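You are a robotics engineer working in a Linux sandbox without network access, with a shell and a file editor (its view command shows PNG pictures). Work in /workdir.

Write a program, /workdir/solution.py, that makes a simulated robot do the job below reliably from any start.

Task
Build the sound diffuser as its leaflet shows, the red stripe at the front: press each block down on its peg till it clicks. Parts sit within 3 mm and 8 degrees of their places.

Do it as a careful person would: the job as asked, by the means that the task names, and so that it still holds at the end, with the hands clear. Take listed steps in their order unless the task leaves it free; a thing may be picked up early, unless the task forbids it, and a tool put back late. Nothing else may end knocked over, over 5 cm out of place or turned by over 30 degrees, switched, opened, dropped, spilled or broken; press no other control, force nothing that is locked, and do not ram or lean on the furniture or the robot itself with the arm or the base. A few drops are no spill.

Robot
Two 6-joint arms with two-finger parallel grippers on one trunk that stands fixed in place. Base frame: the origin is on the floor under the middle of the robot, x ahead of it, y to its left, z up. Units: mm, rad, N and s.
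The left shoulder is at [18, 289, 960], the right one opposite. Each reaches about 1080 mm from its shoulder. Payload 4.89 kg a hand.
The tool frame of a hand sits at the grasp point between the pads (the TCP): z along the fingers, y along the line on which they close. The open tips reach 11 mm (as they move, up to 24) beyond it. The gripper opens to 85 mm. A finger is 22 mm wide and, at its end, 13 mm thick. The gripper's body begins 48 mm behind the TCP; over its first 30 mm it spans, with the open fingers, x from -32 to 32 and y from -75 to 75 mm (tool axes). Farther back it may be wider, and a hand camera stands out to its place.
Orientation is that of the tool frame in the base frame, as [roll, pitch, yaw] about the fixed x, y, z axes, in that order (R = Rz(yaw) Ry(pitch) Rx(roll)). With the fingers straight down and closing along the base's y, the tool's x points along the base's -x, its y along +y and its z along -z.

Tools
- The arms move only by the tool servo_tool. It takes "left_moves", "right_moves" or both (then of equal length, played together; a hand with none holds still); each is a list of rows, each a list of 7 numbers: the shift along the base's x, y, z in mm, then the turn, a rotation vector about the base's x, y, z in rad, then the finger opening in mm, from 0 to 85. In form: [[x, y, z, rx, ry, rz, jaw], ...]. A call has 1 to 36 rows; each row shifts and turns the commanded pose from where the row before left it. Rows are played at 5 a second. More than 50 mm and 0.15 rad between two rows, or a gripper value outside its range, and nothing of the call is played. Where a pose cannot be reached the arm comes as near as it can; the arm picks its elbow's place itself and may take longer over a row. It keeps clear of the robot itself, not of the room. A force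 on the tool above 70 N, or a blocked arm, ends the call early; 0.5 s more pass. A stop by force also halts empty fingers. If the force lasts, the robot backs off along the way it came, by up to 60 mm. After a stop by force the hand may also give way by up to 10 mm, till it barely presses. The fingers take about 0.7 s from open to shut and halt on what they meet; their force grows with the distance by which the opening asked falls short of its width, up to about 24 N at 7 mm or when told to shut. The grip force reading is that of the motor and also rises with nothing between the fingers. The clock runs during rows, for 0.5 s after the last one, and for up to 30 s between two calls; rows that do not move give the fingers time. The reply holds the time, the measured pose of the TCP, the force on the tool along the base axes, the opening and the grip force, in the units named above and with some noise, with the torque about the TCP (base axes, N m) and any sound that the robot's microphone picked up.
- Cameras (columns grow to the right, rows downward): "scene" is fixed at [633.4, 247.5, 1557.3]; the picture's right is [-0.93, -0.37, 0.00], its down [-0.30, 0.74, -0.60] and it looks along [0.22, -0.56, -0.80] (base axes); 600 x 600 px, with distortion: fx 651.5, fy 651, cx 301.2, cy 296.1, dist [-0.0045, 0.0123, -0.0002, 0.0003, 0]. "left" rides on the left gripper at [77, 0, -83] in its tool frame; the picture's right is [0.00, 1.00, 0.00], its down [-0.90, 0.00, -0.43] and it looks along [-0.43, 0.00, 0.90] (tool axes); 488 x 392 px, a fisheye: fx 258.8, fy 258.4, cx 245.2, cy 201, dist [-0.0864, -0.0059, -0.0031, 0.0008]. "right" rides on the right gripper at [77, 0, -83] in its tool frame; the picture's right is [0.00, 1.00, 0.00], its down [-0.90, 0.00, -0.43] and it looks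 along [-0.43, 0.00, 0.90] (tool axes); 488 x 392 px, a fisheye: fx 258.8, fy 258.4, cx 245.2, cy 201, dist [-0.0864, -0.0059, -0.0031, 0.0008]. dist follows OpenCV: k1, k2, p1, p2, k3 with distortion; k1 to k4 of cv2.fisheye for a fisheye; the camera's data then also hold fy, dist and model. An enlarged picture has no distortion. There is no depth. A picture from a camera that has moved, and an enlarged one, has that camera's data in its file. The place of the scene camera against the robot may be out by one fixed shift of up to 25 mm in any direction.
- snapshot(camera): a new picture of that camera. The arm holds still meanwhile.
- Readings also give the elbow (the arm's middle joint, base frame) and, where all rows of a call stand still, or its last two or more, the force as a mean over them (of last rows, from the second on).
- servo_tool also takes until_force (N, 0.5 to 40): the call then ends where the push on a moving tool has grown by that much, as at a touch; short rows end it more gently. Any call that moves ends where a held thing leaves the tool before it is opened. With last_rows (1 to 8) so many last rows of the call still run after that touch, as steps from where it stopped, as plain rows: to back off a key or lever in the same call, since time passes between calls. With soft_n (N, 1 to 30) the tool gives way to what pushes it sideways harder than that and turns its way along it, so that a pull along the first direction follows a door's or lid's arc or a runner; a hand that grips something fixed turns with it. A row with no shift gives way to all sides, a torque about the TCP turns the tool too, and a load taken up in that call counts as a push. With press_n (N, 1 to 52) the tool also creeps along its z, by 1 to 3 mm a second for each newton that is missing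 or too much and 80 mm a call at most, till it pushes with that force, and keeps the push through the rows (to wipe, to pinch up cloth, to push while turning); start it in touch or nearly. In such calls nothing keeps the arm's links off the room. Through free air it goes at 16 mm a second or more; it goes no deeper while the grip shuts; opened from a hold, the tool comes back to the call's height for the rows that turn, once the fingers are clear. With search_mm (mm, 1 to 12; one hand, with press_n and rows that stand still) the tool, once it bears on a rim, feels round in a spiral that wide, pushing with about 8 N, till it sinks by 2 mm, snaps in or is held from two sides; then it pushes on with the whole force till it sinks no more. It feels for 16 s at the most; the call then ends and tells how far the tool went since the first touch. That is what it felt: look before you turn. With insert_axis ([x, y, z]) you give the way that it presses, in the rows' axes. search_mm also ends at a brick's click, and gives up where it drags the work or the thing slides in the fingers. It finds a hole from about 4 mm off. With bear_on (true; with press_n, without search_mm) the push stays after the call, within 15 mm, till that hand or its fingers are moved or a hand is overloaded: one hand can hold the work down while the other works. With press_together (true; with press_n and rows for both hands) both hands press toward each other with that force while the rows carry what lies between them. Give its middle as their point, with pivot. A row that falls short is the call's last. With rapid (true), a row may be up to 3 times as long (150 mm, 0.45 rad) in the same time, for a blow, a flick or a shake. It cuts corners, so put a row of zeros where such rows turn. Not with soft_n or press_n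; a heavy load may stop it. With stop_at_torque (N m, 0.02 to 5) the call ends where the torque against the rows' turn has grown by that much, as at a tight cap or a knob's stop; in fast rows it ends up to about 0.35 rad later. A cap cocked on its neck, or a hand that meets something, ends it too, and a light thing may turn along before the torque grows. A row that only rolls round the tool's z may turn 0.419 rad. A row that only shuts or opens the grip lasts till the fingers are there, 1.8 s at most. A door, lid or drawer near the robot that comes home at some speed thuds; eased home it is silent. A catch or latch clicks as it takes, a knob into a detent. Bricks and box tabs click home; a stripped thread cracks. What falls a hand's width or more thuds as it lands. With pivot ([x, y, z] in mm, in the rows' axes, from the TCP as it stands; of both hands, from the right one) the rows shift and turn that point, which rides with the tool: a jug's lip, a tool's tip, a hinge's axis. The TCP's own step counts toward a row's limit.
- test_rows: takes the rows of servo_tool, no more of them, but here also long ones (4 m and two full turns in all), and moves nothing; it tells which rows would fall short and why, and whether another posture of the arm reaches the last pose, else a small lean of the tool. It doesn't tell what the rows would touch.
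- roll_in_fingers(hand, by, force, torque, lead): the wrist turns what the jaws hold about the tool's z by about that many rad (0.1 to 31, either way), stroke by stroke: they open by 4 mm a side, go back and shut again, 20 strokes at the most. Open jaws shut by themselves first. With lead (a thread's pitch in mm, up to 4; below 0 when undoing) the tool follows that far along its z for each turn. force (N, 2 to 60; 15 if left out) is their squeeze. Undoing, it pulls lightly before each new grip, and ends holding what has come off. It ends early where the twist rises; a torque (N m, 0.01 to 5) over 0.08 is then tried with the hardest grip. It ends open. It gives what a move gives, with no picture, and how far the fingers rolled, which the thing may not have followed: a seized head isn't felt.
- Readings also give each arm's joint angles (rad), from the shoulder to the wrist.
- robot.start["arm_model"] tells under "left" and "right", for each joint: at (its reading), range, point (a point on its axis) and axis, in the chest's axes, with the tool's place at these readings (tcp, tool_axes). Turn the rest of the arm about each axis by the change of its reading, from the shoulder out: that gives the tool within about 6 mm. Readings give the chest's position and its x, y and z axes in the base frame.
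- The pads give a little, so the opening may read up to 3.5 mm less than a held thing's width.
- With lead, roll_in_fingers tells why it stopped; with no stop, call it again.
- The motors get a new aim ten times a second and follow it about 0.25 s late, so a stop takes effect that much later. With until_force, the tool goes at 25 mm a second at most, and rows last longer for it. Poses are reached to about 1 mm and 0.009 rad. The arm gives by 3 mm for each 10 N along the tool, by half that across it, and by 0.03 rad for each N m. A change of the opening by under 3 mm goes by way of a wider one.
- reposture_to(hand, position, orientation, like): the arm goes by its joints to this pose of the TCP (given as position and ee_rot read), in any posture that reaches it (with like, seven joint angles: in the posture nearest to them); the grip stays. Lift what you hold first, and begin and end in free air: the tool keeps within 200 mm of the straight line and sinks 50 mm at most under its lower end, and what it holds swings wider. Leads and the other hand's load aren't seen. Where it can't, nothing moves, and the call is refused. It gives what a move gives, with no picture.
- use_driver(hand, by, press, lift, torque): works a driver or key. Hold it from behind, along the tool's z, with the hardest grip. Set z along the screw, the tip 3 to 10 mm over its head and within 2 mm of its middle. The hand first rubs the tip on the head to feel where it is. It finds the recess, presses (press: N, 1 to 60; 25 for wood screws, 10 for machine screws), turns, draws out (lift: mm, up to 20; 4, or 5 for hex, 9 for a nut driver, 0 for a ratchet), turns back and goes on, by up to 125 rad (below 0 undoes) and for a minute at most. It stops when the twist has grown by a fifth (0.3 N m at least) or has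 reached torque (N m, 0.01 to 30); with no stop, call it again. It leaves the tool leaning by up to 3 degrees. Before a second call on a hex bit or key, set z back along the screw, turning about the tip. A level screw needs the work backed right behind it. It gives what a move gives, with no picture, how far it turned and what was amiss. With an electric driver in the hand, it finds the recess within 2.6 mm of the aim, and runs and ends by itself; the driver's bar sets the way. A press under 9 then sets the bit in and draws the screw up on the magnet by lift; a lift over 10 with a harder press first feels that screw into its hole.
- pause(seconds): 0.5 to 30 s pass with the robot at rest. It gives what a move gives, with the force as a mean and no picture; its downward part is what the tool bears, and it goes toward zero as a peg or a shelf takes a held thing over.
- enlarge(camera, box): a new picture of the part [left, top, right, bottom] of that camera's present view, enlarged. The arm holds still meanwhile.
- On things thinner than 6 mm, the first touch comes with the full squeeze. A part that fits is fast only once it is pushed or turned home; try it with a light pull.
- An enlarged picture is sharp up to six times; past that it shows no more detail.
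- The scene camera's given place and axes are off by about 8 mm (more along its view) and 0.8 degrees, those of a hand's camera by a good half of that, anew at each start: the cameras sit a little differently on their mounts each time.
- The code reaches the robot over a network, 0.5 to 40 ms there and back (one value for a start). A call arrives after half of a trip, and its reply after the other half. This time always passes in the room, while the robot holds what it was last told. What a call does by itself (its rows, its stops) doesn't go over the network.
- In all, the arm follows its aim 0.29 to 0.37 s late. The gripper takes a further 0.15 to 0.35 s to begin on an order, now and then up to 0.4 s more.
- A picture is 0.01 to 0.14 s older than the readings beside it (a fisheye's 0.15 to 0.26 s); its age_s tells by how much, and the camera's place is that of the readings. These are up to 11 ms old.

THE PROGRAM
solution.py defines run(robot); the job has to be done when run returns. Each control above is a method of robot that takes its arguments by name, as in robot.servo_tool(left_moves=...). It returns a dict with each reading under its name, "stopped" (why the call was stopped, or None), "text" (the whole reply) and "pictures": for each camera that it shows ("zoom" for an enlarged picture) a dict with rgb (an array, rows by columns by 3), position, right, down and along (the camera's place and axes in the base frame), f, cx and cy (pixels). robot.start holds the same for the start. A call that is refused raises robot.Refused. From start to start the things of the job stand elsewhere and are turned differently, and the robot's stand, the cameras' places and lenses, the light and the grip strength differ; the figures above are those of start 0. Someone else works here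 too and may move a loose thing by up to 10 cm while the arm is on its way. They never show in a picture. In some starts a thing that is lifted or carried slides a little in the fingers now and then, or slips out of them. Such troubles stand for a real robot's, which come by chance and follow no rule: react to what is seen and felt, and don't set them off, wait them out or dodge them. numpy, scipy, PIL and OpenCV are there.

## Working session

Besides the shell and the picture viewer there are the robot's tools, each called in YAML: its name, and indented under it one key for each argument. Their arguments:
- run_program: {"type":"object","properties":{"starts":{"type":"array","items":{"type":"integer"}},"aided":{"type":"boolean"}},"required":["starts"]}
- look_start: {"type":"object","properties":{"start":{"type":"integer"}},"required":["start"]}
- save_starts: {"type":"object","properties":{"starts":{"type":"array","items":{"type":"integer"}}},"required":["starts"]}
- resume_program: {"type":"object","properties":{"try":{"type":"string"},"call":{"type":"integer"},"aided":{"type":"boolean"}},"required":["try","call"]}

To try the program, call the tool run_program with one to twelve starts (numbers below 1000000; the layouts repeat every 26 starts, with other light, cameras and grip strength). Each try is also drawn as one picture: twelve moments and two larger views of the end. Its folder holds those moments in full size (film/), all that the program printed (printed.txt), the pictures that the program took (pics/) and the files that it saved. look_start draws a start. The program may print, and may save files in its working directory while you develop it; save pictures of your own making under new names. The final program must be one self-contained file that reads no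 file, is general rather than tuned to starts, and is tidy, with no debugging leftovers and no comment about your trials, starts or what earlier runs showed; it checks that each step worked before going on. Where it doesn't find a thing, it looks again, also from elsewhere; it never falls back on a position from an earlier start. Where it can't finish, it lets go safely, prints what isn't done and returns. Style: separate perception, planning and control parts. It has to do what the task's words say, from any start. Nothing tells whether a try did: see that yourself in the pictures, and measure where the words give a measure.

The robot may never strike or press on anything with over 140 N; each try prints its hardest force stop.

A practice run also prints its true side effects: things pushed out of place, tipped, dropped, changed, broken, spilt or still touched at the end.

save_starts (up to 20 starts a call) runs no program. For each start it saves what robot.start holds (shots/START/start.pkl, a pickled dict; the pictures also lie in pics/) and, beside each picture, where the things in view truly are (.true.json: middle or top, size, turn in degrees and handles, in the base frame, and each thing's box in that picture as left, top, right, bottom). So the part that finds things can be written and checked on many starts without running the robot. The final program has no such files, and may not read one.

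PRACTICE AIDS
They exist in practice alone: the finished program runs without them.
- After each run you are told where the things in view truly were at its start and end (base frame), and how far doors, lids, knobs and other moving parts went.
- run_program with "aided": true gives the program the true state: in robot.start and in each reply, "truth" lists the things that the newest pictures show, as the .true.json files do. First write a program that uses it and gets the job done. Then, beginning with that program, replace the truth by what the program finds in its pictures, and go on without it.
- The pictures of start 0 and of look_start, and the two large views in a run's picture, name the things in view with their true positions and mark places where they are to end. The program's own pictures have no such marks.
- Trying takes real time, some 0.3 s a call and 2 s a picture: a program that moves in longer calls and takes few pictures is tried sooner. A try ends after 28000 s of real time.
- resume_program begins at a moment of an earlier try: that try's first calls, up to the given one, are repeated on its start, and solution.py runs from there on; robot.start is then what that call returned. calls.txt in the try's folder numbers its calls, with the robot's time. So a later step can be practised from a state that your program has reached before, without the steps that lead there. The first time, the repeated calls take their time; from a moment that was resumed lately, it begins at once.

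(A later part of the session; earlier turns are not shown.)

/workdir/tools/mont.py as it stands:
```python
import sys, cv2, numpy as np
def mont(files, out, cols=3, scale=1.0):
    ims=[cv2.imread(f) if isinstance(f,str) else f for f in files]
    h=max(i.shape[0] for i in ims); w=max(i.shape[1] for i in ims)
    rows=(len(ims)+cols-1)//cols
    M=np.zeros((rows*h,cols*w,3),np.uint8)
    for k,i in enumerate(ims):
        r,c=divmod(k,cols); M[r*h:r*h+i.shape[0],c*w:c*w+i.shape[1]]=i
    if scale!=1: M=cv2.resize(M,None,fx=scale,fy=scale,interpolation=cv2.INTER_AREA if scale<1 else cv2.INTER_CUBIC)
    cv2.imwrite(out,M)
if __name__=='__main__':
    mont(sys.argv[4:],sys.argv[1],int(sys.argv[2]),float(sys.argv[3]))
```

```bash
cd /workdir && cat src/40_view.py src/42_fit.py
```

```text
# ======================================================================================
# Perception
# ======================================================================================

# A paint is a surface's redness, blueness and brightness, on log scales, against the table's.
PAINTS = {"table": (0.0, 0.0, 0.0), "shadow": (0.02, -0.02, -0.6), "cream": (-0.01, -0.1, 0.3),
          "orange": (0.35, -0.38, -0.45), "teal": (-0.48, 0.17, -0.3), "brown": (0.16, -0.02, -0.9),
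          "grey": (-0.05, 0.21, -0.5), "red": (1.0, 0.1, -0.75), "white": (-0.05, 0.2, 0.6)}
PAINT_SPREAD = np.array([0.06, 0.13, 0.55])


class Lens:
    """Maps points in a camera's frame to pixels, for a fisheye or an undistorted picture."""
    WIDEST = 1.05

    def __init__(self, picture):
        self.focal = np.array([picture["f"], picture.get("fy", picture["f"])])
        self.centre = np.array([picture["cx"], picture["cy"]])
        self.size = np.array(picture["rgb"].shape[1::-1])
        self.fisheye = picture["dist"] if picture.get("model") == "fisheye" else None

    def project(self, points):
        side, depth = points[..., :2], points[..., 2:]
        if self.fisheye is None:
            return side / np.maximum(depth, 1.0) * self.focal + self.centre
        radius = np.hypot(side[..., :1], side[..., 1:]) + 1e-9
        angle = np.minimum(np.arctan2(radius, depth), 1.5)
        bent = angle * np.polyval([*self.fisheye[::-1], 1.0], angle ** 2)
        return side * (bent / radius) * self.focal + self.centre

    def rays(self, pixels):
        side = (pixels - self.centre) / self.focal
        if self.fisheye is not None:
            bent = np.linalg.norm(side, axis=-1, keepdims=True) + 1e-9
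            angles = np.linspace(0, 1.4, 500)
            angle = np.interp(bent, angles * np.polyval([*self.fisheye[::-1], 1.0], angles ** 2), angles)
            side = side * np.tan(angle) / bent
        return unit(np.concatenate([side, np.ones_like(side[..., :1])], -1))

    def field(self):
        """A mask of the pixels that show the room."""
        pixels = np.indices(self.size[::-1])[::-1].transpose(1, 2, 0)
        inside = ((pixels > 2) & (pixels < self.size - 3)).all(-1)
        return (inside & (self.rays(pixels)[..., 2] > np.cos(self.WIDEST))).astype(np.uint8)


@dataclass
class Camera:
    """What is known of the hand camera: its pose on the tool and how the table looks in it."""
    mount: Pose
    table_paint: np.ndarray = field(default_factory=lambda: np.zeros(3))


def lookup(image, pixels):
    """Bilinear samples of an image at any array of pixel places."""
    flat = pixels.reshape(-1, 2).astype(np.float32)
    padded = np.pad(flat, ((0, 512 - len(flat) % 512), (0, 0))).reshape(-1, 512, 2)
    found = cv2.remap(image, padded, None, cv2.INTER_LINEAR, borderMode=cv2.BORDER_REPLICATE)
    return found.reshape(-1, *image.shape[2:])[:len(flat)].reshape(pixels.shape[:-1] + image.shape[2:])


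def likeness(paints, *names):
    """How likely it is that measured paints are one of the named ones."""
    known = np.array(list(PAINTS.values()))
    gaps = (((paints[..., None, :] - known) / PAINT_SPREAD) ** 2).sum(-1)
    odds = np.exp(gaps.min(-1, keepdims=True) - gaps)
    return odds[..., [name in names for name in PAINTS]].sum(-1) / odds.sum(-1)


class View:
    """A picture of the hand camera, with the tool's pose and opening at that moment."""

    def __init__(self, picture, camera, tool, opening):
        self.lens, self.camera, self.tool = Lens(picture), camera, tool
        self.rgb = cv2.GaussianBlur(picture["rgb"].astype(np.float32), (0, 0), 0.7)
        red, green, blue = np.log(self.rgb + 8).transpose(2, 0, 1)
        self.paint = np.dstack([red - green + (blue - green) / 3, blue - green, green])
        self.maps = {}
        self.clear = self.lens.field()
        for box in finger_boxes(opening) + BODY_BOXES:
            skin = Box(box.pose, box.half + 2.5).skin(15)
            pixels = np.clip(self.lens.project(camera.mount.local(skin)), -5000, 5000)
            cv2.fillConvexPoly(self.clear, cv2.convexHull(pixels.astype(np.int32)), 0)

    @property
    def eye(self):
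        return self.tool @ self.camera.mount

    def project(self, points):
        return self.lens.project(self.eye.local(points))

    def sees(self, points, screens=()):
        """Which points are in the picture and hidden neither by the hand nor by the screens."""
        seen, eye = lookup(self.clear, self.project(points)) > 0, self.eye.p
        for box in screens:
            seen[seen] = ~box.hides(eye, points[seen], -0.8)
        return seen

    def paints(self, points):
        return lookup(self.paint, self.project(points)) - self.camera.table_paint

    def likeness(self, *names):
        """The picture as a map of the likeness to the named paints."""
        if names not in self.maps:
            self.maps[names] = likeness(self.paint - self.camera.table_paint, *names).astype(np.float32)
        return self.maps[names]

    def cast(self, pixels, heights):
        """Where the pixels' rays pass the given heights."""
        rays = self.lens.rays(pixels) @ self.eye.R.T
        return self.eye.p + rays * ((heights - self.eye.p[2]) / rays[:, 2])[:, None]


CLEAR_EDGE = 0.15


class Trace:
    """The edges of a thing that one view should show, and what the picture holds across them."""

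    def __init__(self, view, thing, screens):
        points, directions, haze = thing.outline(view.eye.p)
        seen = view.sees(points, [*thing.solids(), *screens])
        self.view, self.points, self.haze = view, points[seen], haze[seen]
        self.pixels = view.project(self.points)
        along = view.project(self.points + directions[seen]) - self.pixels
        self.normals = unit(along[:, ::-1] * [1, -1] + 1e-9)
        slope = np.stack([((view.project(self.points + axis) - self.pixels) * self.normals).sum(1)
                          for axis in np.eye(3)], -1)
        self.scale = np.linalg.norm(slope, axis=1)
        self.across = unit(slope)

    def motion(self, frame):
        """How far each edge point moves across the line of sight for a step of the frame."""
        lever = np.cross(self.points - frame.p, self.across)
        return np.hstack([self.across @ frame.R, lever @ frame.R])

    def contrast(self, offsets, width=0.0):
        """The change of colour across each edge point, at these offsets from it."""
        middle = self.pixels[:, None] + (self.scale[:, None] * self.normals)[:, None] * offsets[:, None]
        half = (np.maximum(1.0, self.scale * width / 2)[:, None] * self.normals)[:, None]
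        near, far = lookup(self.view.rgb, middle - half), lookup(self.view.rgb, middle + half)
        level = lookup(self.view.rgb, self.pixels).mean(-1)[:, None] + 30
        change = far - near
        change += 1.5 * (change - change.mean(-1, keepdims=True))
        return np.linalg.norm(change, axis=-1) / level

    def misses(self, window):
        """The offset of the best edge near each point, and how much it is to be trusted."""
        offsets = np.linspace(-window, window, 41)
        contrast = self.contrast(offsets)
        peaks = np.zeros_like(contrast, bool)
        peaks[:, 1:-1] = (contrast[:, 1:-1] >= contrast[:, :-2]) & (contrast[:, 1:-1] > contrast[:, 2:])
        merit = peaks * contrast * (1 - 0.5 * (offsets / window) ** 2)
        return offsets[merit.argmax(1)], np.clip(merit.max(1) / CLEAR_EDGE, 0, 1) ** 2


def grid_of(*ranges):
    """All combinations of steps, from a (reach, spacing) pair or 0 for each of six freedoms."""
    ticks = [np.linspace(-r[0], r[0], 2 * round(r[0] / r[1]) + 1) if r else [0.0] for r in ranges]
    return np.stack(np.meshgrid(*ticks), -1).reshape(-1, 6)


def search(thing, views, screens, steps, grain):
    """The step that lays the thing's edges best on those in the views, and its mean contrast."""
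    total, count = np.zeros(len(steps)), 0
    for view in views:
        trace = Trace(view, thing, screens)
        if len(trace.points):
            index = np.rint(trace.motion(thing.pose) @ steps.T * (2 / grain)).astype(int)
            reach = np.abs(index).max()
            contrast = trace.contrast(np.arange(-reach, reach + 1) * grain / 2, grain)
            total += np.take_along_axis(contrast / (contrast + 2 * CLEAR_EDGE), index + reach, 1).sum(0)
            count += len(index)
    return thing.posed(thing.pose.nudged(steps[total.argmax()])), total.max() / max(count, 1)


def refine(thing, views, screens, spread, mount_spread=np.zeros(6), windows=(2.5, 1.8, 1.5, 1.5)):
    """Fits the thing's pose, and the camera's mount if that is left free, to the edges.

    The spreads say how far each of the six freedoms is expected to be off.
    """
    spread, camera = np.concatenate([spread, mount_spread]), views[0].camera
    moved = np.zeros(12)
    for window in windows:
        rows, misses, trusts, noises = [], [], [], []
        for view in views:
            trace = Trace(view, thing, screens)
            miss, trust = trace.misses(window)
            rows.append(np.hstack([trace.motion(thing.pose), -trace.motion(view.eye)]) * spread)
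            misses.append(miss)
            trusts.append(trust)
            noises.append(np.hypot(0.35 / trace.scale, 0.1 * window) + trace.haze)
        rows, misses, trusts, noises = map(np.concatenate, (rows, misses, trusts, noises))
        step = np.zeros(12)
        for _ in range(6):
            weights = trusts / (noises ** 2 + (misses - rows @ step) ** 2) / 6
            weighted = rows.T * weights
            step = np.linalg.solve(weighted @ rows + np.eye(12), weighted @ misses - moved)
        moved += step
        thing = thing.posed(thing.pose.nudged(step[:6] * spread[:6]))
        camera.mount = camera.mount.nudged(step[6:] * spread[6:])
    return thing


def paint_share(thing, views, screens):
    """The share of the thing's visible surface that shows its paint."""
    screens, likes = [*thing.solids(), *screens], [np.zeros(0)]
    for names, points in thing.patches():
        likes += [likeness(view.paints(points[view.sees(points, screens)]), *names) for view in views]
    likes = np.concatenate(likes)
    return likes.sum() / max(len(likes), 1)


@dataclass
class Match:
    """How well views bear out a thing: the shares of edges and paint found, and the edge points in sight."""
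    edges: float
    paint: float
    sight: int

    @classmethod
    def of(cls, thing, views, screens):
        hits = []
        for view in views:
            trace = Trace(view, thing, screens)
            miss, trust = trace.misses(2.5)
            hits += list(np.sqrt(trust) * (np.abs(miss) < 0.5 + 0.7 / trace.scale + trace.haze / 2))
        return cls(sum(hits) / max(len(hits), 1), paint_share(thing, views, screens), len(hits))
```

```bash
cd /workdir && cat src/44_find.py
```

```text
CELL = 3.0
WORK_AREA = np.stack(np.meshgrid(np.arange(480, 1200, CELL), np.arange(-750, 300, CELL), indexing="ij"), -1)
ON_TABLE = np.array([4.0, 4.0, 0.0, 0.0, 0.0, 0.08])


def at_height(places, height):
    return np.concatenate([places, np.full_like(places[..., :1], height)], -1)


def paint_map(views, height, names):
    """For each cell of a level plane, the share of the views that show one of the paints there."""
    points = at_height(WORK_AREA, height)
    seen = np.array([view.sees(points) for view in views])
    shown = np.array([lookup(view.likeness(*names), view.project(points)) for view in views])
    return (shown * seen).sum(0) / np.maximum(seen.sum(0), 1)


def cream_map(views, height):
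    """Cream has the table's own tint, so it is mapped by its brightness."""
    points = at_height(WORK_AREA, height)
    seen = np.array([view.sees(points) for view in views])
    light = np.array([view.paints(points)[..., 2] for view in views]).clip(-0.4, 0.9)
    wooden = paint_map(views, height, WOODEN)
    return 2 * wooden * (light * seen).sum(0) / np.maximum(seen.sum(0), 1)


def rectangles(image, size, yaws, floor, most):
    """Places and turns at which a rectangle of this size stands out best from its rim in a map."""
    cells = int(np.hypot(*size) / 2 / CELL) + 4
    offsets = (np.indices((2 * cells + 1,) * 2).transpose(1, 2, 0) - cells) * CELL
    fits = []
    for yaw in yaws:
        excess = (np.abs(offsets @ turn_z(yaw)[:2, :2]) - np.asarray(size) / 2).max(-1)
        inner, rim = excess < -1, (excess > 1) & (excess < 9)
        fits.append(cv2.filter2D(image.astype(np.float32), -1, inner / inner.sum() - rim / rim.sum()))
    best, turns, found = np.max(fits, 0), yaws[np.argmax(fits, 0)], []
    while best.max() > floor and len(found) < most:
        cell = np.unravel_index(best.argmax(), best.shape)
        found.append((WORK_AREA[cell], turns[cell]))
        best[np.linalg.norm(WORK_AREA - WORK_AREA[cell], axis=-1) < 30] = floor
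    return found


def table_paint(views):
    """The table's paint, which fills most of the middle of the survey's pictures."""
    return np.median(np.vstack([view.paint[40:200:4, 120:370:4].reshape(-1, 3) for view in views]), 0)


def find_table(views):
    """The table's height, from the level on which the views agree about the red stripe."""
    def agreement(table):
        points = at_height(WORK_AREA[::2, ::2], table + PLATE[2])
        red = np.array([lookup(view.likeness("red"), view.project(points)) for view in views])
        return (red.sum(0) ** 2).sum() / (red ** 2).sum().clip(1)

    rough = max(np.arange(640.0, 850.0, 12.0), key=agreement)
    return max(rough + np.arange(-8.0, 9.0, 2.0), key=agreement)


def track(thing, views, screens, reach=8.0, reach_angle=0.1):
    """Fits a thing that stands within reach of where it was, and tells how well it matches."""
    grain = max(reach / 7, 1.0)
    steps = grid_of((reach, grain), (reach, grain), 0, 0, 0, (reach_angle, reach_angle / 5))
    thing = refine(search(thing, views, screens, steps, grain)[0], views, screens, ON_TABLE)
    return thing, Match.of(thing, views, screens)


def best_of(guesses, views, screens, reach=14.0, reach_angle=0.08):
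    """The guess that the views bear out best, fitted, or None."""
    guesses.sort(key=lambda guess: -paint_share(guess, views, screens))
    tries = [track(guess, views, screens, reach, reach_angle) for guess in guesses[:2]]
    thing, match = max(tries, key=lambda t: t[1].paint + t[1].edges, default=(None, None))
    return thing if thing and match.paint > 0.5 and match.edges > 0.4 else None


def red_bands(views, height, length, width):
    """Frames on the red bands of this size that lie at this height, each both ways round."""
    bands = rectangles(paint_map(views, height, ("red",)), (length, width), np.arange(0, np.pi, 0.04), 0.08, 6)
    return [flat_pose(*place, height, yaw + side) for place, yaw in bands for side in (0, np.pi)]


def find_board(views, table, built, screens=()):
    bands = red_bands(views, table + PLATE[2], STRIPE_LENGTH, STRIPE_WIDTH)
    return best_of([Board(band @ flat_pose(0, -STRIPE_Y, 0, 0), built) for band in bands], views, screens)


def find_leaflet(views, table, screens):
    stripe = Leaflet(flat_pose(0, 0, 0, 0)).drawn([0, STRIPE_Y, 0])
    bands = red_bands(views, table + stripe[2], STRIPE_LENGTH * PANEL_SCALE, STRIPE_WIDTH * PANEL_SCALE)
    return best_of([Leaflet(band @ flat_pose(*-stripe, 0)) for band in bands], views, screens)


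def find_feeder(views, table, screens):
    tops = rectangles(paint_map(views, table + FEEDER[2], ("grey", "white")), FEEDER[:2],
                      np.arange(9) * np.pi / 18, 0.15, 4)
    guesses = [Feeder(flat_pose(*place, table + FEEDER[2] / 2, yaw), FEEDER / 2) for place, yaw in tops]
    return best_of(guesses, views, screens, 24.0, 0.2)


def read_pattern(leaflet, views, screens):
    """The colour that the leaflet gives each peg, or None if the views leave any doubt."""
    shown = []
    for peg in PEGS:
        points = leaflet.drawn([Board.peg_place(peg) + (x, y, 0) for x in (-9, 0, 9) for y in (-9, 0, 9)])
        samples = np.vstack([view.paints(points[view.sees(points, screens)]) for view in views])
        if len(samples) < 6:
            return None
        shown.append(np.median(samples, 0))
    colours = list(BLOCK_HEIGHT)
    shown, known = np.array(shown), np.array([PAINTS[colour] for colour in colours])
    gaps = ((shown - shown.mean(0))[:, None] - (known - known.mean(0))) / PAINT_SPREAD
    read = [colours[index] for index in np.linalg.norm(gaps, axis=-1).argmin(1)]
    even = all(read.count(colour) * len(colours) == len(PEGS) for colour in colours)
    return dict(zip(PEGS, read)) if even else None


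def calibrate(board, views, survey, screens):
    """Fits the camera's mount and the board's pose together to close views and the survey's."""
    spread = np.array([8.0, 8.0, 8.0, 0.0, 0.0, 0.05, 5.0, 5.0, 5.0, 0.008, 0.008, 0.008])
    steps = grid_of((21, 3), (21, 3), (24, 6), 0, 0, (0.05, 0.025))
    sightings = []
    for view in views:
        alone = search(board, [view], screens, steps, 3.0)[0]
        alone = refine(alone, [view], screens, np.array([4, 4, 6, 0.01, 0.01, 0.03]), windows=(5, 4, 3, 2))
        sightings.append(view.project(alone.plate().corners()))
    camera, mount = views[0].camera, views[0].camera.mount

    def adopt(step):
        camera.mount = mount.nudged(step[6:] * spread[6:])
        return board.posed(board.pose.nudged(step[:6] * spread[:6]))

    def misses(step):
        corners = adopt(step).plate().corners()
        return np.concatenate([step] + [(view.project(corners) - seen).ravel() / 2
                                        for view, seen in zip(views, sightings)])

    rough = adopt(least_squares(misses, np.zeros(12), loss="soft_l1").x)
    return refine(rough, views + survey, screens, spread[:6], spread[6:], windows=(4, 3, 3, 2.2, 2.2, 1.8, 1.5, 1.5))


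def find_standing(views, table, screens):
    """Every block that stands on the table, with its match."""
    found = []
    for colour, height in BLOCK_HEIGHT.items():
        top = table + height
        image = cream_map(views, top) if colour == "cream" else paint_map(views, top, (colour,))
        for place, yaw in rectangles(image, (BLOCK_WIDTH,) * 2, np.arange(9) * np.pi / 18, 0.2, 6):
            guess = Block.at(colour, flat_pose(*place, table + height / 2, yaw))
            found.append(track(guess, views, screens, 8.0, 0.25))
    return found


def overlap(box, others, depth=3.0):
    return any((other.distance(box.skin(10)) < -depth).any() for other in others)


def choose_blocks(candidates, scene, views):
    """The candidates that the views bear out, best first, none inside another."""
    chosen = []
    for block, match in sorted(candidates, key=lambda c: -c[1].edges * c[1].paint):
        if match.edges > 0.5 and match.paint > 0.4 and not overlap(block, chosen + scene.solids()):
            chosen.append(block)
    sure = []
    for block in chosen:
        block, match = track(block, views, [b for b in chosen if b is not block] + scene.solids(), 3.0, 0.05)
        have = sum(b.colour == block.colour for b in sure + scene.board.blocks())
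        log("   ", block.colour, block.pose.p, match)
        if match.edges > 0.66 and match.paint > 0.55 and have * len(BLOCK_HEIGHT) < len(PEGS):
            sure.append(block)
    return sure


def track_held(block, view):
    """Fits the block in the hand, which may have slid or turned between the pads."""
    steps = grid_of((6, 1), 0, (6, 1), 0, (0.08, 0.016), 0)
    block = search(block, [view], [], steps, 1.0)[0]
    block = refine(block, [view], [], np.array([2.0, 0.5, 2.0, 0.004, 0.03, 0.004]))
    return block, Match.of(block, [view], [])
```

```bash
cd /workdir && cat src/50_plan.py src/60_arm.py
```

```text
# ======================================================================================
# Planning
# ======================================================================================

PAD = np.array([0.0, 0.0, tip_reach(BLOCK_WIDTH) - 10.0])  # the part of the pads that is aimed
PICK_OPENINGS, RELEASE_OPENING = (58.0, 49.0), 45.0
LEANS = (0.0, 0.2, -0.2, 0.35, -0.35, 0.5, -0.5, 0.65, -0.65, 0.8, -0.8, 0.95, -0.95)
SINKS = (11.0, 7.0, 4.0)
LEAST_ROOM, AMPLE_ROOM, HEADROOM = 2.0, 7.0, 16.0


@lru_cache
def hand_skin(opening):
    """Points on the hand in the tool's frame, and the extra room that each is to be given."""
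    closing = Pose(UP * max(tip_reach(BLOCK_WIDTH) - tip_reach(opening), 0.0), np.eye(3))
    parts = [(box.carried_by(closing).skin(6), 0.0) for box in finger_boxes(opening)]
    parts += [(box.skin(10), 3.0) for box in BODY_BOXES] + [(box.skin(14), 7.0) for box in WRIST_BOXES]
    return (np.vstack([points for points, _ in parts]),
            np.concatenate([np.full(len(points), extra) for points, extra in parts]))


def gap(points, extra, obstacles, limit):
    """The least distance between the points and the obstacles, up to a limit."""
    middle = points.mean(0)
    radius = np.linalg.norm(points - middle, axis=1).max() + np.max(extra)
    for box in obstacles:
        low = points[:, 2] - extra < box.top + limit
        if low.any() and box.distance(middle) < radius + limit:
            limit = min(limit, (box.distance(points[low]) - np.broadcast_to(extra, len(points))[low]).min())
    return limit


def grip_on(block, lean, sink):
    """The tool's pose in a block's frame, with the pads this far under its top."""
    axes = hand_axes(0.0, lean)
    return Pose(UP * (block.half[2] - sink) - axes @ PAD, axes)


@dataclass
class Move:
    """One block's way: how it is held, and the poses in which it is taken and left."""
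    block: Block
    grip: Pose
    opening: float
    start: Pose
    goal: Pose
    peg: tuple = None


class Planner:
    """Chooses moves and ways that the arm can reach without touching anything."""

    def __init__(self, kinematics, scene):
        self.kinematics, self.scene = kinematics, scene

    def room(self, tool, opening, obstacles):
        """How much room the hand and the wrist have at this pose."""
        points, extra = hand_skin(opening)
        points = np.vstack([tool.apply(points), self.kinematics.posture(tool)[2]])
        extra = np.append(extra, [self.kinematics.LINK_RADIUS] * 3)
        over_table = (points[:, 2] - extra).min() - self.scene.board.table
        return gap(points, extra, obstacles, min(over_table, AMPLE_ROOM))

    def aloft(self, tool, load=None):
        """The pose above this one at which the hand, and its load, clear every block."""
        scene = self.scene
        tops = [box.top for box in scene.loose + scene.board.solids()] + [scene.board.table + FEEDER[2]]
        points = hand_skin(BLOCK_WIDTH)[0]
        lowest = tool.apply(np.vstack([points, load.corners()]) if load else points)[:, 2].min()
        return tool.raised(max(max(tops) + HEADROOM - lowest, 0.0))

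    def merit(self, tool, opening, obstacles):
        """How good a pose is to work in; None if the arm cannot come down to it freely."""
        if tool.R[2, 2] > -0.5 or not all(self.kinematics.reaches(tool.raised(h), 6.0) for h in (0, 135)):
            return None
        room = self.room(tool, opening, obstacles)
        roll = abs(self.kinematics.posture(tool)[1])
        return None if room < LEAST_ROOM else -12.0 / room - 0.1 * roll

    def picks(self, block, grip):
        """Merit, pose and opening of every way to take the block with this grip."""
        obstacles = self.scene.obstacles()
        found = [(self.merit(pose @ grip, opening, obstacles), pose, opening)
                 for pose in block.quarter_turns() if abs(pose.R[2, 1]) < 0.45 for opening in PICK_OPENINGS]
        return [option for option in found if option[0] is not None]

    def seats(self, colour, grip):
        """Merit, pose and peg of every way to seat a block that is held with this grip."""
        obstacles = self.scene.obstacles()
        found = [(self.merit(pose @ grip, RELEASE_OPENING, obstacles), pose, peg)
                 for peg in self.scene.open_pegs(colour)
                 for pose in self.scene.board.seat(peg, colour).quarter_turns()]
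        return [option for option in found if option[0] is not None]

    def best_move(self, blocks, destinations):
        """The best move of one of the blocks to a destination, or None."""
        best, best_merit = None, -np.inf
        for lean, sink in itertools.product(LEANS, SINKS):
            bonus = 0.12 * sink - 2.0 * abs(lean)
            if bonus - 24.0 / AMPLE_ROOM < best_merit:
                continue
            grip = grip_on(blocks[0], lean, sink)
            picks = [(*pick, block) for block in blocks for pick in self.picks(block, grip)]
            drops = destinations(grip) if picks else []
            if drops:
                taking, start, opening, block = max(picks, key=lambda option: option[0])
                leaving, goal, peg = max(drops, key=lambda option: option[0])
                if bonus + taking + leaving > best_merit:
                    best, best_merit = Move(block, grip, opening, start, goal, peg), bonus + taking + leaving
        return best

    def free_spots(self):
        """Places on the table within easy reach, the roomiest first."""
        scene = self.scene
        places = [place for place in WORK_AREA[::4, ::4].reshape(-1, 2)
                  if cv2.pointPolygonTest(scene.tabletop, tuple(place), True) > 15]
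        points = at_height(np.array(places), scene.board.table + 10)
        room = np.min([box.distance(points) - 0.15 * (box.top - scene.board.table) for box in scene.solids()], 0)
        far = np.linalg.norm((points - self.kinematics.base)[:, :2], axis=1) - 0.85 * self.kinematics.length
        spots = []
        for index in np.argsort(0.1 * np.maximum(far, 0) - np.minimum(room, 110)):
            if room[index] > 35 and all(np.linalg.norm(points[index] - spot) > 60 for spot in spots):
                spots.append(points[index])
        return [spot - UP * 10 for spot in spots[:5]]

    def set_downs(self, block, grip, spots, tilts=(0.0,)):
        """Merit and pose of every way to leave a held block on one of the spots."""
        obstacles, found = self.scene.obstacles(), []
        for (rank, spot), yaw, tilt in itertools.product(enumerate(spots), np.arange(8) * np.pi / 4, tilts):
            axes = turn_z(yaw) @ turn([0.0, tilt, 0.0])
            placed = block.posed(Pose(spot + UP * (np.abs(axes[2]) @ block.half), axes))
            merit = self.merit(placed.pose @ grip, RELEASE_OPENING, obstacles)
            if merit is not None and gap(placed.skin(20), 0.0, obstacles, 20.0) > 8:
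                found.append((merit - 0.3 * rank, placed.pose, None))
        return found

    def seating(self):
        """A move that seats a block of the colour that is due, or None."""
        colour = self.scene.next_colour()
        blocks = [block for block in self.scene.loose if block.colour == colour]
        return self.best_move(blocks, lambda grip: self.seats(colour, grip)) if blocks else None

    def shifting(self, block):
        """A move that stands the block on a free spot, or None."""
        rest = Planner(self.kinematics, self.scene.without(block))
        spots = self.free_spots()
        return self.best_move([block], lambda grip: rest.set_downs(block, grip, spots))

    def next_move(self):
        """Seats a block if that can be done, else shifts a block so that it can be done later."""
        move = self.seating()
        if move:
            return move
        scene, colour = self.scene, self.scene.next_colour()
        wanted = [block for block in scene.loose if block.colour == colour]
        for block in wanted:
            move = self.shifting(block)
            if move and Planner(self.kinematics, replace(
                    scene, loose=scene.without(block).loose + [block.posed(move.goal)])).seating():
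                return move
        crowded = [block.pose.p for block in wanted]
        crowded += [scene.board.seat(peg, colour).pose.p for peg in scene.open_pegs(colour)]
        others = sorted((block for block in scene.loose if block not in wanted),
                        key=lambda block: block.distance(np.array(crowded)).min())[:5]
        helpful = [block for block in others if Planner(self.kinematics, scene.without(block)).seating()]
        return next(filter(None, map(self.shifting, helpful + others)), None)

    def way(self, start, end, opening, load=None):
        """Poses that lead up from start, across, and to end, or None."""
        first, last = self.aloft(start, load), self.aloft(end, load)
        level = max(self.aloft(pose.raised(-500), load).p[2] for pose in (start, end))
        first, last = (pose.raised(max(level - pose.p[2], 0.0)) for pose in (first, last))
        for radius in (np.inf, 820.0, 740.0, 660.0, 580.0):
            stops = [first, self.kinematics.drawn_in(first, radius), self.kinematics.drawn_in(last, radius), last]
            poses = [pose for a, b in zip(stops, stops[1:]) for pose in self.kinematics.line(a, b)]
            if all(self.kinematics.reaches(pose, -6.0) and self.room(pose, opening, self.scene.fixtures) > 0
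                   for pose in poses):
                return stops + [end]
        return None


# ======================================================================================
# Control
# ======================================================================================

class Trouble(Exception):
    """A step did not work."""


class Arm:
    """One arm with its gripper, its senses and its camera."""
    MOST_ROWS, SETTLING_ROWS = 36, 2

    def __init__(self, robot, side):
        self.robot, self.side = robot, side
        self.kinematics = Kinematics(robot.start["arm_model"][side], np.array(robot.start["chest position"]))
        self.reading = robot.start
        self.jaw = min(self.opening, WIDE_OPEN)
        self.aim = self.pose
        self.sounds = []
        picture = robot.start["pictures"][side]
        axes = np.column_stack([picture[key] for key in ("right", "down", "along")])
        self.lens = Lens(picture)
        self.camera = Camera(Pose(CAMERA_PLACE, Rotation.from_matrix(self.pose.R.T @ axes).as_matrix()))

    @property
    def pose(self):
        angles = self.reading[self.side + "_ee_rot"]
        return Pose(np.array(self.reading[self.side + "_position"], float),
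                    Rotation.from_euler("xyz", angles).as_matrix())

    @property
    def opening(self):
        return self.reading[self.side + "_opening"]

    @property
    def force(self):
        return np.array(self.reading.get(self.side + "_mean force", self.reading[self.side + "_force"]))

    def look(self, at=None):
        """A view of the hand camera: the whole picture, or enlarged around some points."""
        if at is None:
            picture = self.robot.snapshot(camera=self.side)["pictures"][self.side]
        else:
            pixels = self.lens.project((self.pose @ self.camera.mount).local(at))
            half = np.clip(np.ptp(pixels, axis=0).max() / 2, 40, 150)
            middle = np.clip((pixels.min(0) + pixels.max(0)) / 2, half, self.lens.size - half)
            box = [int(edge) for edge in (*(middle - half), *(middle + half))]
            picture = self.robot.enlarge(camera=self.side, box=box)["pictures"]["zoom"]
        return View(picture, self.camera, self.pose, self.opening)

    def play(self, rows, **options):
        """Plays rows; true if nothing stopped them."""
        for first in range(0, len(rows), self.MOST_ROWS):
            moves = [[float(value) for value in row] for row in rows[first:first + self.MOST_ROWS]]
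            self.reading = self.robot.servo_tool(**{self.side + "_moves": moves}, **options)
            if self.reading.get("heard"):
                self.sounds.append(str(self.reading["heard"]))
                log("heard", self.reading["heard"])
            if self.reading["stopped"]:
                log("stopped", self.reading["stopped"][:110], self.force)
                self.aim = self.pose
                return False
        return True

    def follow(self, poses, step=40.0, settle=True, **options):
        """Moves through the poses in straight lines; true if it got to the last one."""
        rows = []
        for goal in poses:
            for pose in self.kinematics.line(self.aim, goal, step):
                rows.append([*(pose.p - self.aim.p), *turn_vector(pose.R @ self.aim.R.T), self.jaw])
                self.aim = pose
        rows = [row for row in rows if any(np.abs(row[:6]) > 1e-6)]
        if settle:
            rows += [[0.0] * 6 + [self.jaw]] * self.SETTLING_ROWS
        return self.play(rows, **options)

    def rise(self, height, step=40.0, **options):
        return self.follow([self.aim.raised(height)], step, **options)

    def home_in(self, goal, tries=4):
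        """Takes up what the servo leaves of the way to a pose nearby."""
        for _ in range(tries):
            pose = self.pose
            shift, rotation = goal.p - pose.p, turn_vector(goal.R @ pose.R.T)
            log("   home", shift, rotation * 1e3)
            if np.linalg.norm(shift[:2]) < 0.35 and abs(shift[2]) < 1.0 and np.linalg.norm(rotation) < 0.005:
                break
            self.follow([Pose(self.aim.p + shift, turn(rotation) @ self.aim.R)])

    def set_jaw(self, opening):
        self.jaw = opening
        self.play([[0.0] * 6 + [opening]] * 3)
```

```bash
cd /workdir && cat src/70_build.py src/90_rec.py; cat tools/dev.py; cat tools/build.sh; cat exp/x1.py
```

```text
LEFT_HAND_AWAY = Pose(np.array([430.0, 400.0, 1080.0]), hand_axes(0.0))
SURVEY_HEIGHT = 1000.0
SURVEY = [(bearing, 720, 0.0, 0.0) for bearing in (-0.1, 0.21, 0.52)]  # bearing, radius, turn, lean
SURVEY += [(bearing, 870, 0.0, 0.35) for bearing in (0.52, 0.21, -0.1)]
CALIBRATION = [(0.0, 0.6, 330), (1.2, 0.0, 280), (0.0, 0.0, 280), (-1.2, 0.0, 280)]  # turn, lean, distance
GUARD_FORCE, PRESS_FORCE = 8.0, 13.0
MOST_MOVES = 40


class Builder:
    """Does the job step by step, and checks each step."""

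    def __init__(self, robot):
        self.robot, self.arm = robot, Arm(robot, "right")
        self.kinematics = self.arm.kinematics
        self.scene = self.planner = None
        self.load = None

    def survey(self, stations):
        views = []
        for bearing, radius, turned, lean in stations:
            pose = Pose(self.kinematics.polar(bearing, radius, SURVEY_HEIGHT), hand_axes(bearing + turned, lean))
            self.go(pose)
            views.append(self.arm.look())
        return views

    def go(self, pose):
        way = self.planner.way(self.arm.aim, pose, self.arm.jaw, self.load) if self.planner else [pose]
        if way is None:
            raise Trouble("no free way for the arm")
        if not self.arm.follow(way):
            raise Trouble("stopped on the way")

    def look_at(self, points, turned, lean, distance):
        """An enlarged view of the points from this side and distance."""
        middle = points.mean(0)
        bearing = self.kinematics.bearing(middle)
        axes = hand_axes(bearing + turned, lean)
        pose = Pose(middle - axes @ (unit(np.array([-0.22, 0.0, 1.0])) * distance + CAMERA_PLACE), axes)
        while not self.kinematics.reaches(pose):
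            pose = pose.shifted(-10 * turn_z(bearing)[:, 0])
        self.go(pose)
        return self.arm.look(points)

    def get_ready(self):
        Arm(self.robot, "left").follow([LEFT_HAND_AWAY], settle=False)
        views = self.survey(SURVEY)
        self.arm.camera.table_paint = table_paint(views)
        board = find_board(views, find_table(views), {})
        close = [self.look_at(board.plate().corners(12), *station) for station in CALIBRATION]
        board = calibrate(board, close, views, [])
        log("board", board.pose.p, np.degrees(board.pose.yaw), self.arm.camera.mount.p, Match.of(board, close, []))
        scene = Scene(board)
        scene.loose = choose_blocks(find_standing(views, board.table, scene.solids()), scene, views)
        leaflet = find_leaflet(views, board.table, scene.solids())
        feeder = find_feeder(views, board.table, scene.solids())
        scene.pattern = read_pattern(leaflet, views, scene.solids())
        scene.fixtures = leaflet.solids() + ([feeder.with_label()] if feeder else [])
        footprints = [box.corners()[:, :2] for box in scene.loose + [board.plate()] + ([feeder] if feeder else [])]
        scene.tabletop = cv2.convexHull(np.vstack(footprints).astype(np.float32))
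        self.scene, self.planner = scene, Planner(self.kinematics, scene)
        log("found", len(scene.loose), feeder and feeder.pose.p, leaflet.pose.p, scene.pattern and "pattern")

    def take_stock(self):
        scene = self.scene
        self.arm.jaw = WIDE_OPEN
        views = self.survey(SURVEY)
        scene.board = find_board(views, scene.board.table, scene.board.built) or scene.board
        scene.loose = []
        scene.loose = choose_blocks(find_standing(views, scene.board.table, scene.solids()), scene, views)
        log("stock", len(scene.loose), len(scene.board.built), scene.board.pose.p)

    def take(self, move):
        arm, scene = self.arm, self.scene
        arm.jaw = move.opening
        self.go(self.planner.aloft(move.start @ move.grip))
        view = arm.look()
        block, match = track(move.block.posed(move.start), [view], scene.without(move.block).solids())
        log("take", block.colour, block.pose.p, block.pose.p - move.start.p, match, "lean %.2f" % np.arctan2(move.grip.R[0, 2], -move.grip.R[2, 2]), move.opening, move.peg)
        if match.edges < 0.55 or match.paint < 0.5:
            raise Trouble("the block is not where it was")
        tool = block.pose @ move.grip
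        arm.home_in(Pose(np.append(tool.p[:2], arm.pose.p[2]), tool.R), 1)
        if not arm.rise(tool.p[2] - arm.pose.p[2], 5.0, until_force=GUARD_FORCE):
            raise Trouble("met something on the way down to a block")
        arm.home_in(tool, 1)
        arm.set_jaw(0.0)
        if abs(arm.opening - BLOCK_WIDTH) > 4:
            raise Trouble("the fingers did not close on a block")
        scene.loose = scene.without(move.block).loose
        view = arm.look()
        held, match = track(block, [view], scene.solids(), 4.0, 0.1)
        self.load = held.posed(arm.pose.inverse() @ held.pose)
        log("  gripped", arm.opening, (move.grip @ self.load.pose).p, turn_vector((move.grip @ self.load.pose).R) * 1e3, match)

    def measure(self, view, reach):
        scene, tool = self.scene, self.arm.pose
        held, match = track_held(self.load.posed(tool @ self.load.pose), view)
        load = held.posed(tool.inverse() @ held.pose)
        change = self.load.pose.inverse() @ load.pose
        self.load = load
        board, seen = track(scene.board, [view], [held, *scene.loose], reach, reach / 100)
        log("  held", change.p, turn_vector(change.R) * 1e3, match, "board", board.pose.p - scene.board.pose.p, "%.1f" % (wrap(board.pose.yaw - scene.board.pose.yaw) * 1e3), seen)
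        if match.edges < 0.5 or seen.edges < 0.5:
            raise Trouble("the block or the board is not as expected")
        scene.board = board

    def seat(self, move):
        arm, scene = self.arm, self.scene
        on_board = scene.board.pose.inverse() @ move.goal

        def seated():
            return scene.board.pose @ on_board @ self.load.pose.inverse()

        self.go(self.planner.aloft(seated(), self.load))
        self.measure(arm.look(), 8.0)
        beside = [BLOCK_HEIGHT[colour] for peg, colour in scene.board.built.items()
                  if np.abs(np.subtract(peg, move.peg)).max() == 1]
        rim = max([PEG_HEIGHT] + beside)
        if not arm.follow([Pose(np.append(seated().p[:2], arm.aim.p[2]), seated().R), seated().raised(rim + 8)], 10.0):
            raise Trouble("met something over the board")
        self.measure(arm.look(), 3.0)
        self.measure(arm.look(self.load.posed(arm.pose @ self.load.pose).corners(45)), 3.0)
        arm.home_in(seated().raised(rim + 4))
        arm.sounds.clear()
        stages = [(rim - 4, 1.2), (PEG_HEIGHT + 3, 5.0), (-6.0, 1.2)] if rim > PEG_HEIGHT + 7 else [(-6.0, 1.2)]
        for height, step in stages:
            free = arm.rise(seated().p[2] + height - arm.pose.p[2], step, settle=False, until_force=PRESS_FORCE)
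            log("  down", height, free, arm.pose.p - seated().p, turn_vector(arm.pose.R @ seated().R.T) * 1e3, arm.force)
            if not free:
                break
        if not any("snap" in sound for sound in arm.sounds):
            raise Trouble("no click")
        scene.board.built[move.peg] = self.load.colour
        self.let_go()

    def let_go(self):
        self.arm.set_jaw(RELEASE_OPENING)
        self.load = None
        self.arm.rise(25.0, 8.0, settle=False)

    def set_down(self, move):
        arm = self.arm
        tool = move.goal @ self.load.pose.inverse()
        self.go(self.planner.aloft(tool, self.load))
        arm.follow([tool.raised(6.0)], 5.0, until_force=GUARD_FORCE)
        arm.rise(-10.0, 1.2, settle=False, until_force=3.0)
        self.scene.loose.append(self.load.posed(move.goal))
        self.let_go()

    def build(self):
        self.get_ready()
        for _ in range(MOST_MOVES):
            if not self.scene.next_colour():
                break
            move = self.planner.next_move()
            if move is None:
                print("no move")
                break
            try:
                self.take(move)
                self.seat(move) if move.peg else self.set_down(move)
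            except Trouble as trouble:
                print(len(self.scene.board.built), trouble)
                log("TROUBLE", trouble)
                if self.load:
                    self.arm.look()
                    break
                self.take_stock()
        print("built", len(self.scene.board.built))


def run(robot):
    Builder(robot).build()


import pickle as _pickle, time as _time, traceback as _tb, sys as _sys, types as _types, os as _os
_mod = _types.ModuleType("sol"); _sys.modules["sol"] = _mod
for _n, _c in list(globals().items()):
    if isinstance(_c, type) and _c.__module__ == __name__:
        _c.__module__ = "sol"; setattr(_mod, _n, _c)
Match.__repr__ = lambda m: "M(%.2f %.2f %d)" % (m.edges, m.paint, m.sight)
_B, _LOG, _REC, _STATES = [None], [], [None], {}
_init = Builder.__init__


def _init2(self, robot):
    _init(self, robot); _B[0] = self


Builder.__init__ = _init2


def _state():
    b = _B[0]
    if b is not None:
        _STATES[len(_REC[0].calls)] = _pickle.dumps(({k: v for k, v in b.__dict__.items() if k not in ("robot", "arm")},
                                                     {k: v for k, v in b.arm.__dict__.items() if k not in ("robot", "reading")}))


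class _Recorder:
    def __init__(self, robot):
        self._robot, self.start, self.Refused, self.calls = robot, robot.start, robot.Refused, []

    def __getattr__(self, name):
        def call(**kw):
            try:
                reply = getattr(self._robot, name)(**kw)
            except self.Refused as e:
                self.calls.append((name, kw, str(e)))
                raise
            self.calls.append((name, kw, reply))
            _state()
            return reply
        return call


def resumed(robot, folder, call):
    start, calls = _pickle.load(open("/workdir/runs/%s/rec.pkl" % folder, "rb"))
    own, arm = _pickle.loads(_pickle.load(open("/workdir/runs/%s/states.pkl" % folder, "rb"))[call])
    robot.start, robot.calls = start, calls[:call]
    b = Builder(robot)
    b.__dict__.update(own); b.arm.__dict__.update(arm)
    b.arm.reading = [r for _, _, r in calls[:call] if not isinstance(r, str) and "right_position" in r][-1]
    return b


def log(*a):
    _LOG.append("[%d] " % (len(_REC[0].calls) if _REC[0] else 0) + " ".join(str(x) for x in a))


_run = run


def run(robot):
    np.set_printoptions(suppress=True, precision=2, linewidth=200)
    rec = _REC[0] = _Recorder(robot)
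    t0, c0 = _time.time(), _time.process_time()
    try:
        globals().get("experiment", _run)(rec)
    except Exception:
        log(_tb.format_exc())
        raise
    finally:
        log("real %.0f cpu %.0f" % (_time.time() - t0, _time.process_time() - c0))
        _pickle.dump((rec.start, rec.calls), open("rec.pkl", "wb"))
        _pickle.dump(_STATES, open("states.pkl", "wb"))
        open("log.txt", "w").write("\n".join(_LOG) + "\n")
import sys,glob,pickle,time,numpy as np,cv2,os
sys.path.insert(0,'/workdir/tools')
from mont import mont
np.set_printoptions(suppress=True,precision=2,linewidth=200)
def log(*a): pass
for f in sorted(glob.glob('/workdir/src/[1-8]*.py')): exec(compile(open(f).read(),f,'exec'),globals())
def tool_of(r,side='right'): return Pose(np.array(r[side+'_position'],float),Rotation.from_euler('xyz',r[side+'_ee_rot']).as_matrix())
def load(d):
    s,calls=pickle.load(open(d+'/rec.pkl','rb')); last=s
    pic=s['pictures']['right']; A=np.c_[pic['right'],pic['down'],pic['along']]
    cam=Camera(Pose(CAMERA_PLACE,Rotation.from_matrix(tool_of(s).R.T@A).as_matrix())); V=[]
    for i,(n,kw,r) in enumerate(calls):
        if isinstance(r,str): continue
        if 'right_position' in r: last=r
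        if n in('snapshot','enlarge') and kw['camera']=='right':
            v=View(list(r['pictures'].values())[0],cam,tool_of(last),last['right_opening']); v.call=i+1; v.truth=r.get('truth'); V.append(v)
    return s,calls,cam,V
def true_things(s,calls=()):
    T={}
    for t in s['truth']+[t for c in calls[-1:] for t in c[2].get('truth',[]) if 'leaflet' in t['name']]: T[(t['name'],tuple(t['centre']))]=t
    T=list(T.values()); b=[t for t in T if 'board' in t['name']][0]
    board=Board(flat_pose(*b['centre'][:2],758,np.radians(b['yaw'])))
    blocks=[Block.at(t['name'].split()[0],flat_pose(*t['centre'][:2],740+t['size'][2]/2,np.radians(t['yaw']))) for t in T if 'block' in t['name']]
    return board,blocks,T
def draw(v,pts_list,scale=2):
    im=cv2.resize(v.rgb[...,::-1].astype('uint8'),None,fx=scale,fy=scale,interpolation=cv2.INTER_CUBIC)
    for P,col in pts_list:
        if len(P):
            for u in v.project(P): cv2.circle(im,tuple(np.round((u+.5)*scale-.5).astype(int)),1,col,-1)
    return im

Match.__repr__=lambda m:'M(%.2f %.2f %d)'%(m.edges,m.paint,m.sight)
def calibrated(d):
    s,calls,cam,V=load(d); p,R,cam.table_paint,bp,bR=pickle.load(open(d+'/cal.pkl','rb')); cam.mount=Pose(p,R)
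    return s,calls,cam,V,Board(Pose(bp,bR))

PATTERN=dict(zip(PEGS,[{'c':'cream','t':'teal','o':'orange','b':'brown'}[c] for c in 'ctobobcttcbo']))
def true_scene(n):
    import json
    s=pickle.load(open(f'/workdir/shots/{n}/start.pkl','rb'))
    s['truth']=[t for f in glob.glob(f'/workdir/shots/{n}/pics/*.true.json') for t in json.load(open(f))['things']]
    b,blocks,T=true_things(s); fx=[]; s['T']=T
    for t in T:
        if t['name']=='diffuser leaflet': fx+=Leaflet(flat_pose(*t['centre'][:2],740,np.radians(t['yaw']))@flat_pose(127,-96.5,0,0)).solids()
        if 'feeder' in t['name']: fx.append(Feeder(flat_pose(*t['centre'],0),FEEDER/2).with_label())
    if len(fx)==1: fx+=Leaflet(flat_pose(max(max(k.pose.p[0] for k in blocks)+45,b.plate().corners()[:,0].max()+30),b.pose.p[1]-110,740,-np.pi/2)).solids()
    hull=cv2.convexHull(np.vstack([k.corners()[:,:2] for k in blocks+[b.plate(),fx[0]]]).astype('f'))
    return Kinematics(s['arm_model']['right'],np.array(s['chest position'])),Scene(b,blocks,fx,PATTERN,hull)
import types
_mod=types.ModuleType('sol'); sys.modules['sol']=_mod
for _n,_c in list(globals().items()):
    if isinstance(_c,type): setattr(_mod,_n,_c)
def state(d,call): return pickle.loads(pickle.load(open(d+'/states.pkl','rb'))[call])
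def views_of(d):
    s,calls,cam,V=load(d); c=state(d,len(calls))[1]['camera']; cam.mount,cam.table_paint=c.mount,c.table_paint
    return s,calls,{v.call:v for v in V}
#!/bin/bash
cd /workdir; cat src/[1-8]*.py src/90_rec.py $1 > solution.py; python3 -c "import ast;ast.parse(open('solution.py').read())"; cat src/[1-8]*.py | wc -l
def experiment(robot):
    b=Builder(robot); b.get_ready(); arm=b.arm
    for colour in ('cream','brown','orange'):
        blocks=[k for k in b.scene.loose if k.colour==colour]
        move=b.planner.best_move(blocks,lambda grip:b.planner.seats(colour,grip))
        b.take(move); pts=lambda:b.load.posed(arm.pose@b.load.pose).corners(3)
        arm.look(pts())
        if colour=='orange': break
        arm.rise(130); arm.look(pts()); p=arm.aim
        arm.follow([Pose(p.p,turn_z(-np.sign(heading_of(p.R))*1.5)@p.R)]); arm.look(pts()); arm.follow([p]); arm.rise(-120); arm.rise(-12,1.2,until_force=3)
        b.scene.loose.append(move.block); b.let_go()
```

```bash
cd /workdir && ls runs/ runs/015_start2 runs/015_start2/pics | head -100; cat runs/015_start2/log.txt | grep -v "^\[[0-9]*\]     [a-z]* \[" | head -40; cat tools/mont.py
```

```text
runs/:
002_start1
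005_start2
006_start14
007_start2
008_start2
009_start2
010_start2
011_start2
012_start2
013_start0
013_start10
013_start14
013_start2
013_start21
013_start24
013_start4
013_start7
014_start0
014_start14
014_start2
014_start7
015_start2

runs/015_start2:
calls.txt
film
film.png
log.txt
pics
printed.txt
rec.pkl
solution.py
states.pkl

runs/015_start2/pics:
000_left.json
000_left.png
000_right.json
000_right.png
000_scene.json
000_scene.png
004_right.json
004_right.png
006_right.json
006_right.png
008_right.json
008_right.png
011_right.json
011_right.png
013_right.json
013_right.png
016_right.json
016_right.png
019_zoom.json
019_zoom.png
021_zoom.json
021_zoom.png
024_zoom.json
024_zoom.png
026_zoom.json
026_zoom.png
029_right.json
029_right.png
035_right.json
035_right.png
036_zoom.json
036_zoom.png
039_zoom.json
039_zoom.png
041_zoom.json
041_zoom.png
051_right.json
051_right.png
057_right.json
057_right.png
058_zoom.json
058_zoom.png
060_zoom.json
060_zoom.png
063_zoom.json
063_zoom.png
071_right.json
071_right.png
078_right.json
078_right.png
079_zoom.json
079_zoom.png
[21] board [ 735.38 -361.63  759.21] -11.282406251398156 [ 76.21  -0.87 -89.21] M(0.88 0.96 1708)
[21] found 12 [785.18  26.19 778.71] [ 965.25 -403.03  741.21] pattern
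[23] take cream [ 708.85 -195.3   756.21] [-0.07 -0.31  0.  ] M(0.96 0.98 59) lean 0.00 58.0 (0, 0)
[23]    home [ 0.35 -0.1   0.  ] [ 0.02  5.25 -7.73]
[25]    home [-0.85  0.1   0.64] [ 0.55 -7.16  1.27]
[28]   gripped 40.3 [ 0.45 -0.19  0.04] [ 0.4   5.   -1.47] M(0.93 1.00 26)
[36] stopped stopped in row 10 (right hand): the force on the tool changed by as much as was asked; the commanded pose now  [-0.3  0.   0.9]
[40] take brown [ 879.88 -514.52  793.71] [0.08 0.29 0.  ] M(1.00 1.00 97) lean 0.00 58.0 (0, 3)
[40]    home [-0.12  0.78  0.  ] [-1.95 -1.65 -4.69]
[42]    home [ 0.68 -0.12 -0.96] [-1.96 -1.64  4.31]
[45]   gripped 40.1 [-0.44  0.03  0.04] [-1.6  -2.    2.58] M(0.89 1.00 62)
[53] stopped stopped in row 11 (right hand): the force on the tool changed by as much as was asked; the commanded pose now  [0.7 0.1 0.7]
[57] take orange [ 702.62 -510.51  768.71] [-0.49  0.56  0.  ] M(1.00 1.00 71) lean 0.00 58.0 (0, 2)
[57]    home [0.62 0.39 0.  ] [  1.46  -2.1  -10.76]
[59]    home [-1.78  0.49  0.04] [ 1.45 -2.1  -1.76]
[62]   gripped 40.2 [ 1.2   0.26 -0.17] [-5.58  3.03  9.51] M(0.80 1.00 34)
[63] real 184 cpu 40
import sys, cv2, numpy as np
def mont(files, out, cols=3, scale=1.0):
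    ims=[cv2.imread(f) if isinstance(f,str) else f for f in files]
    h=max(i.shape[0] for i in ims); w=max(i.shape[1] for i in ims)
    rows=(len(ims)+cols-1)//cols
    M=np.zeros((rows*h,cols*w,3),np.uint8)
    for k,i in enumerate(ims):
        r,c=divmod(k,cols); M[r*h:r*h+i.shape[0],c*w:c*w+i.shape[1]]=i
    if scale!=1: M=cv2.resize(M,None,fx=scale,fy=scale,interpolation=cv2.INTER_AREA if scale<1 else cv2.INTER_CUBIC)
    cv2.imwrite(out,M)
if __name__=='__main__':
    mont(sys.argv[4:],sys.argv[1],int(sys.argv[2]),float(sys.argv[3]))
```

```bash
cd /workdir && P=runs/015_start2/pics; python3 tools/mont.py view/a.png 3 0.9 $P/035_right.png $P/036_zoom.png $P/039_zoom.png $P/057_right.png $P/058_zoom.png $P/060_zoom.png; python3 -c "
import cv2;print(cv2.imread('$P/036_zoom.png').shape)"
```

```text
(488, 488, 3)
```

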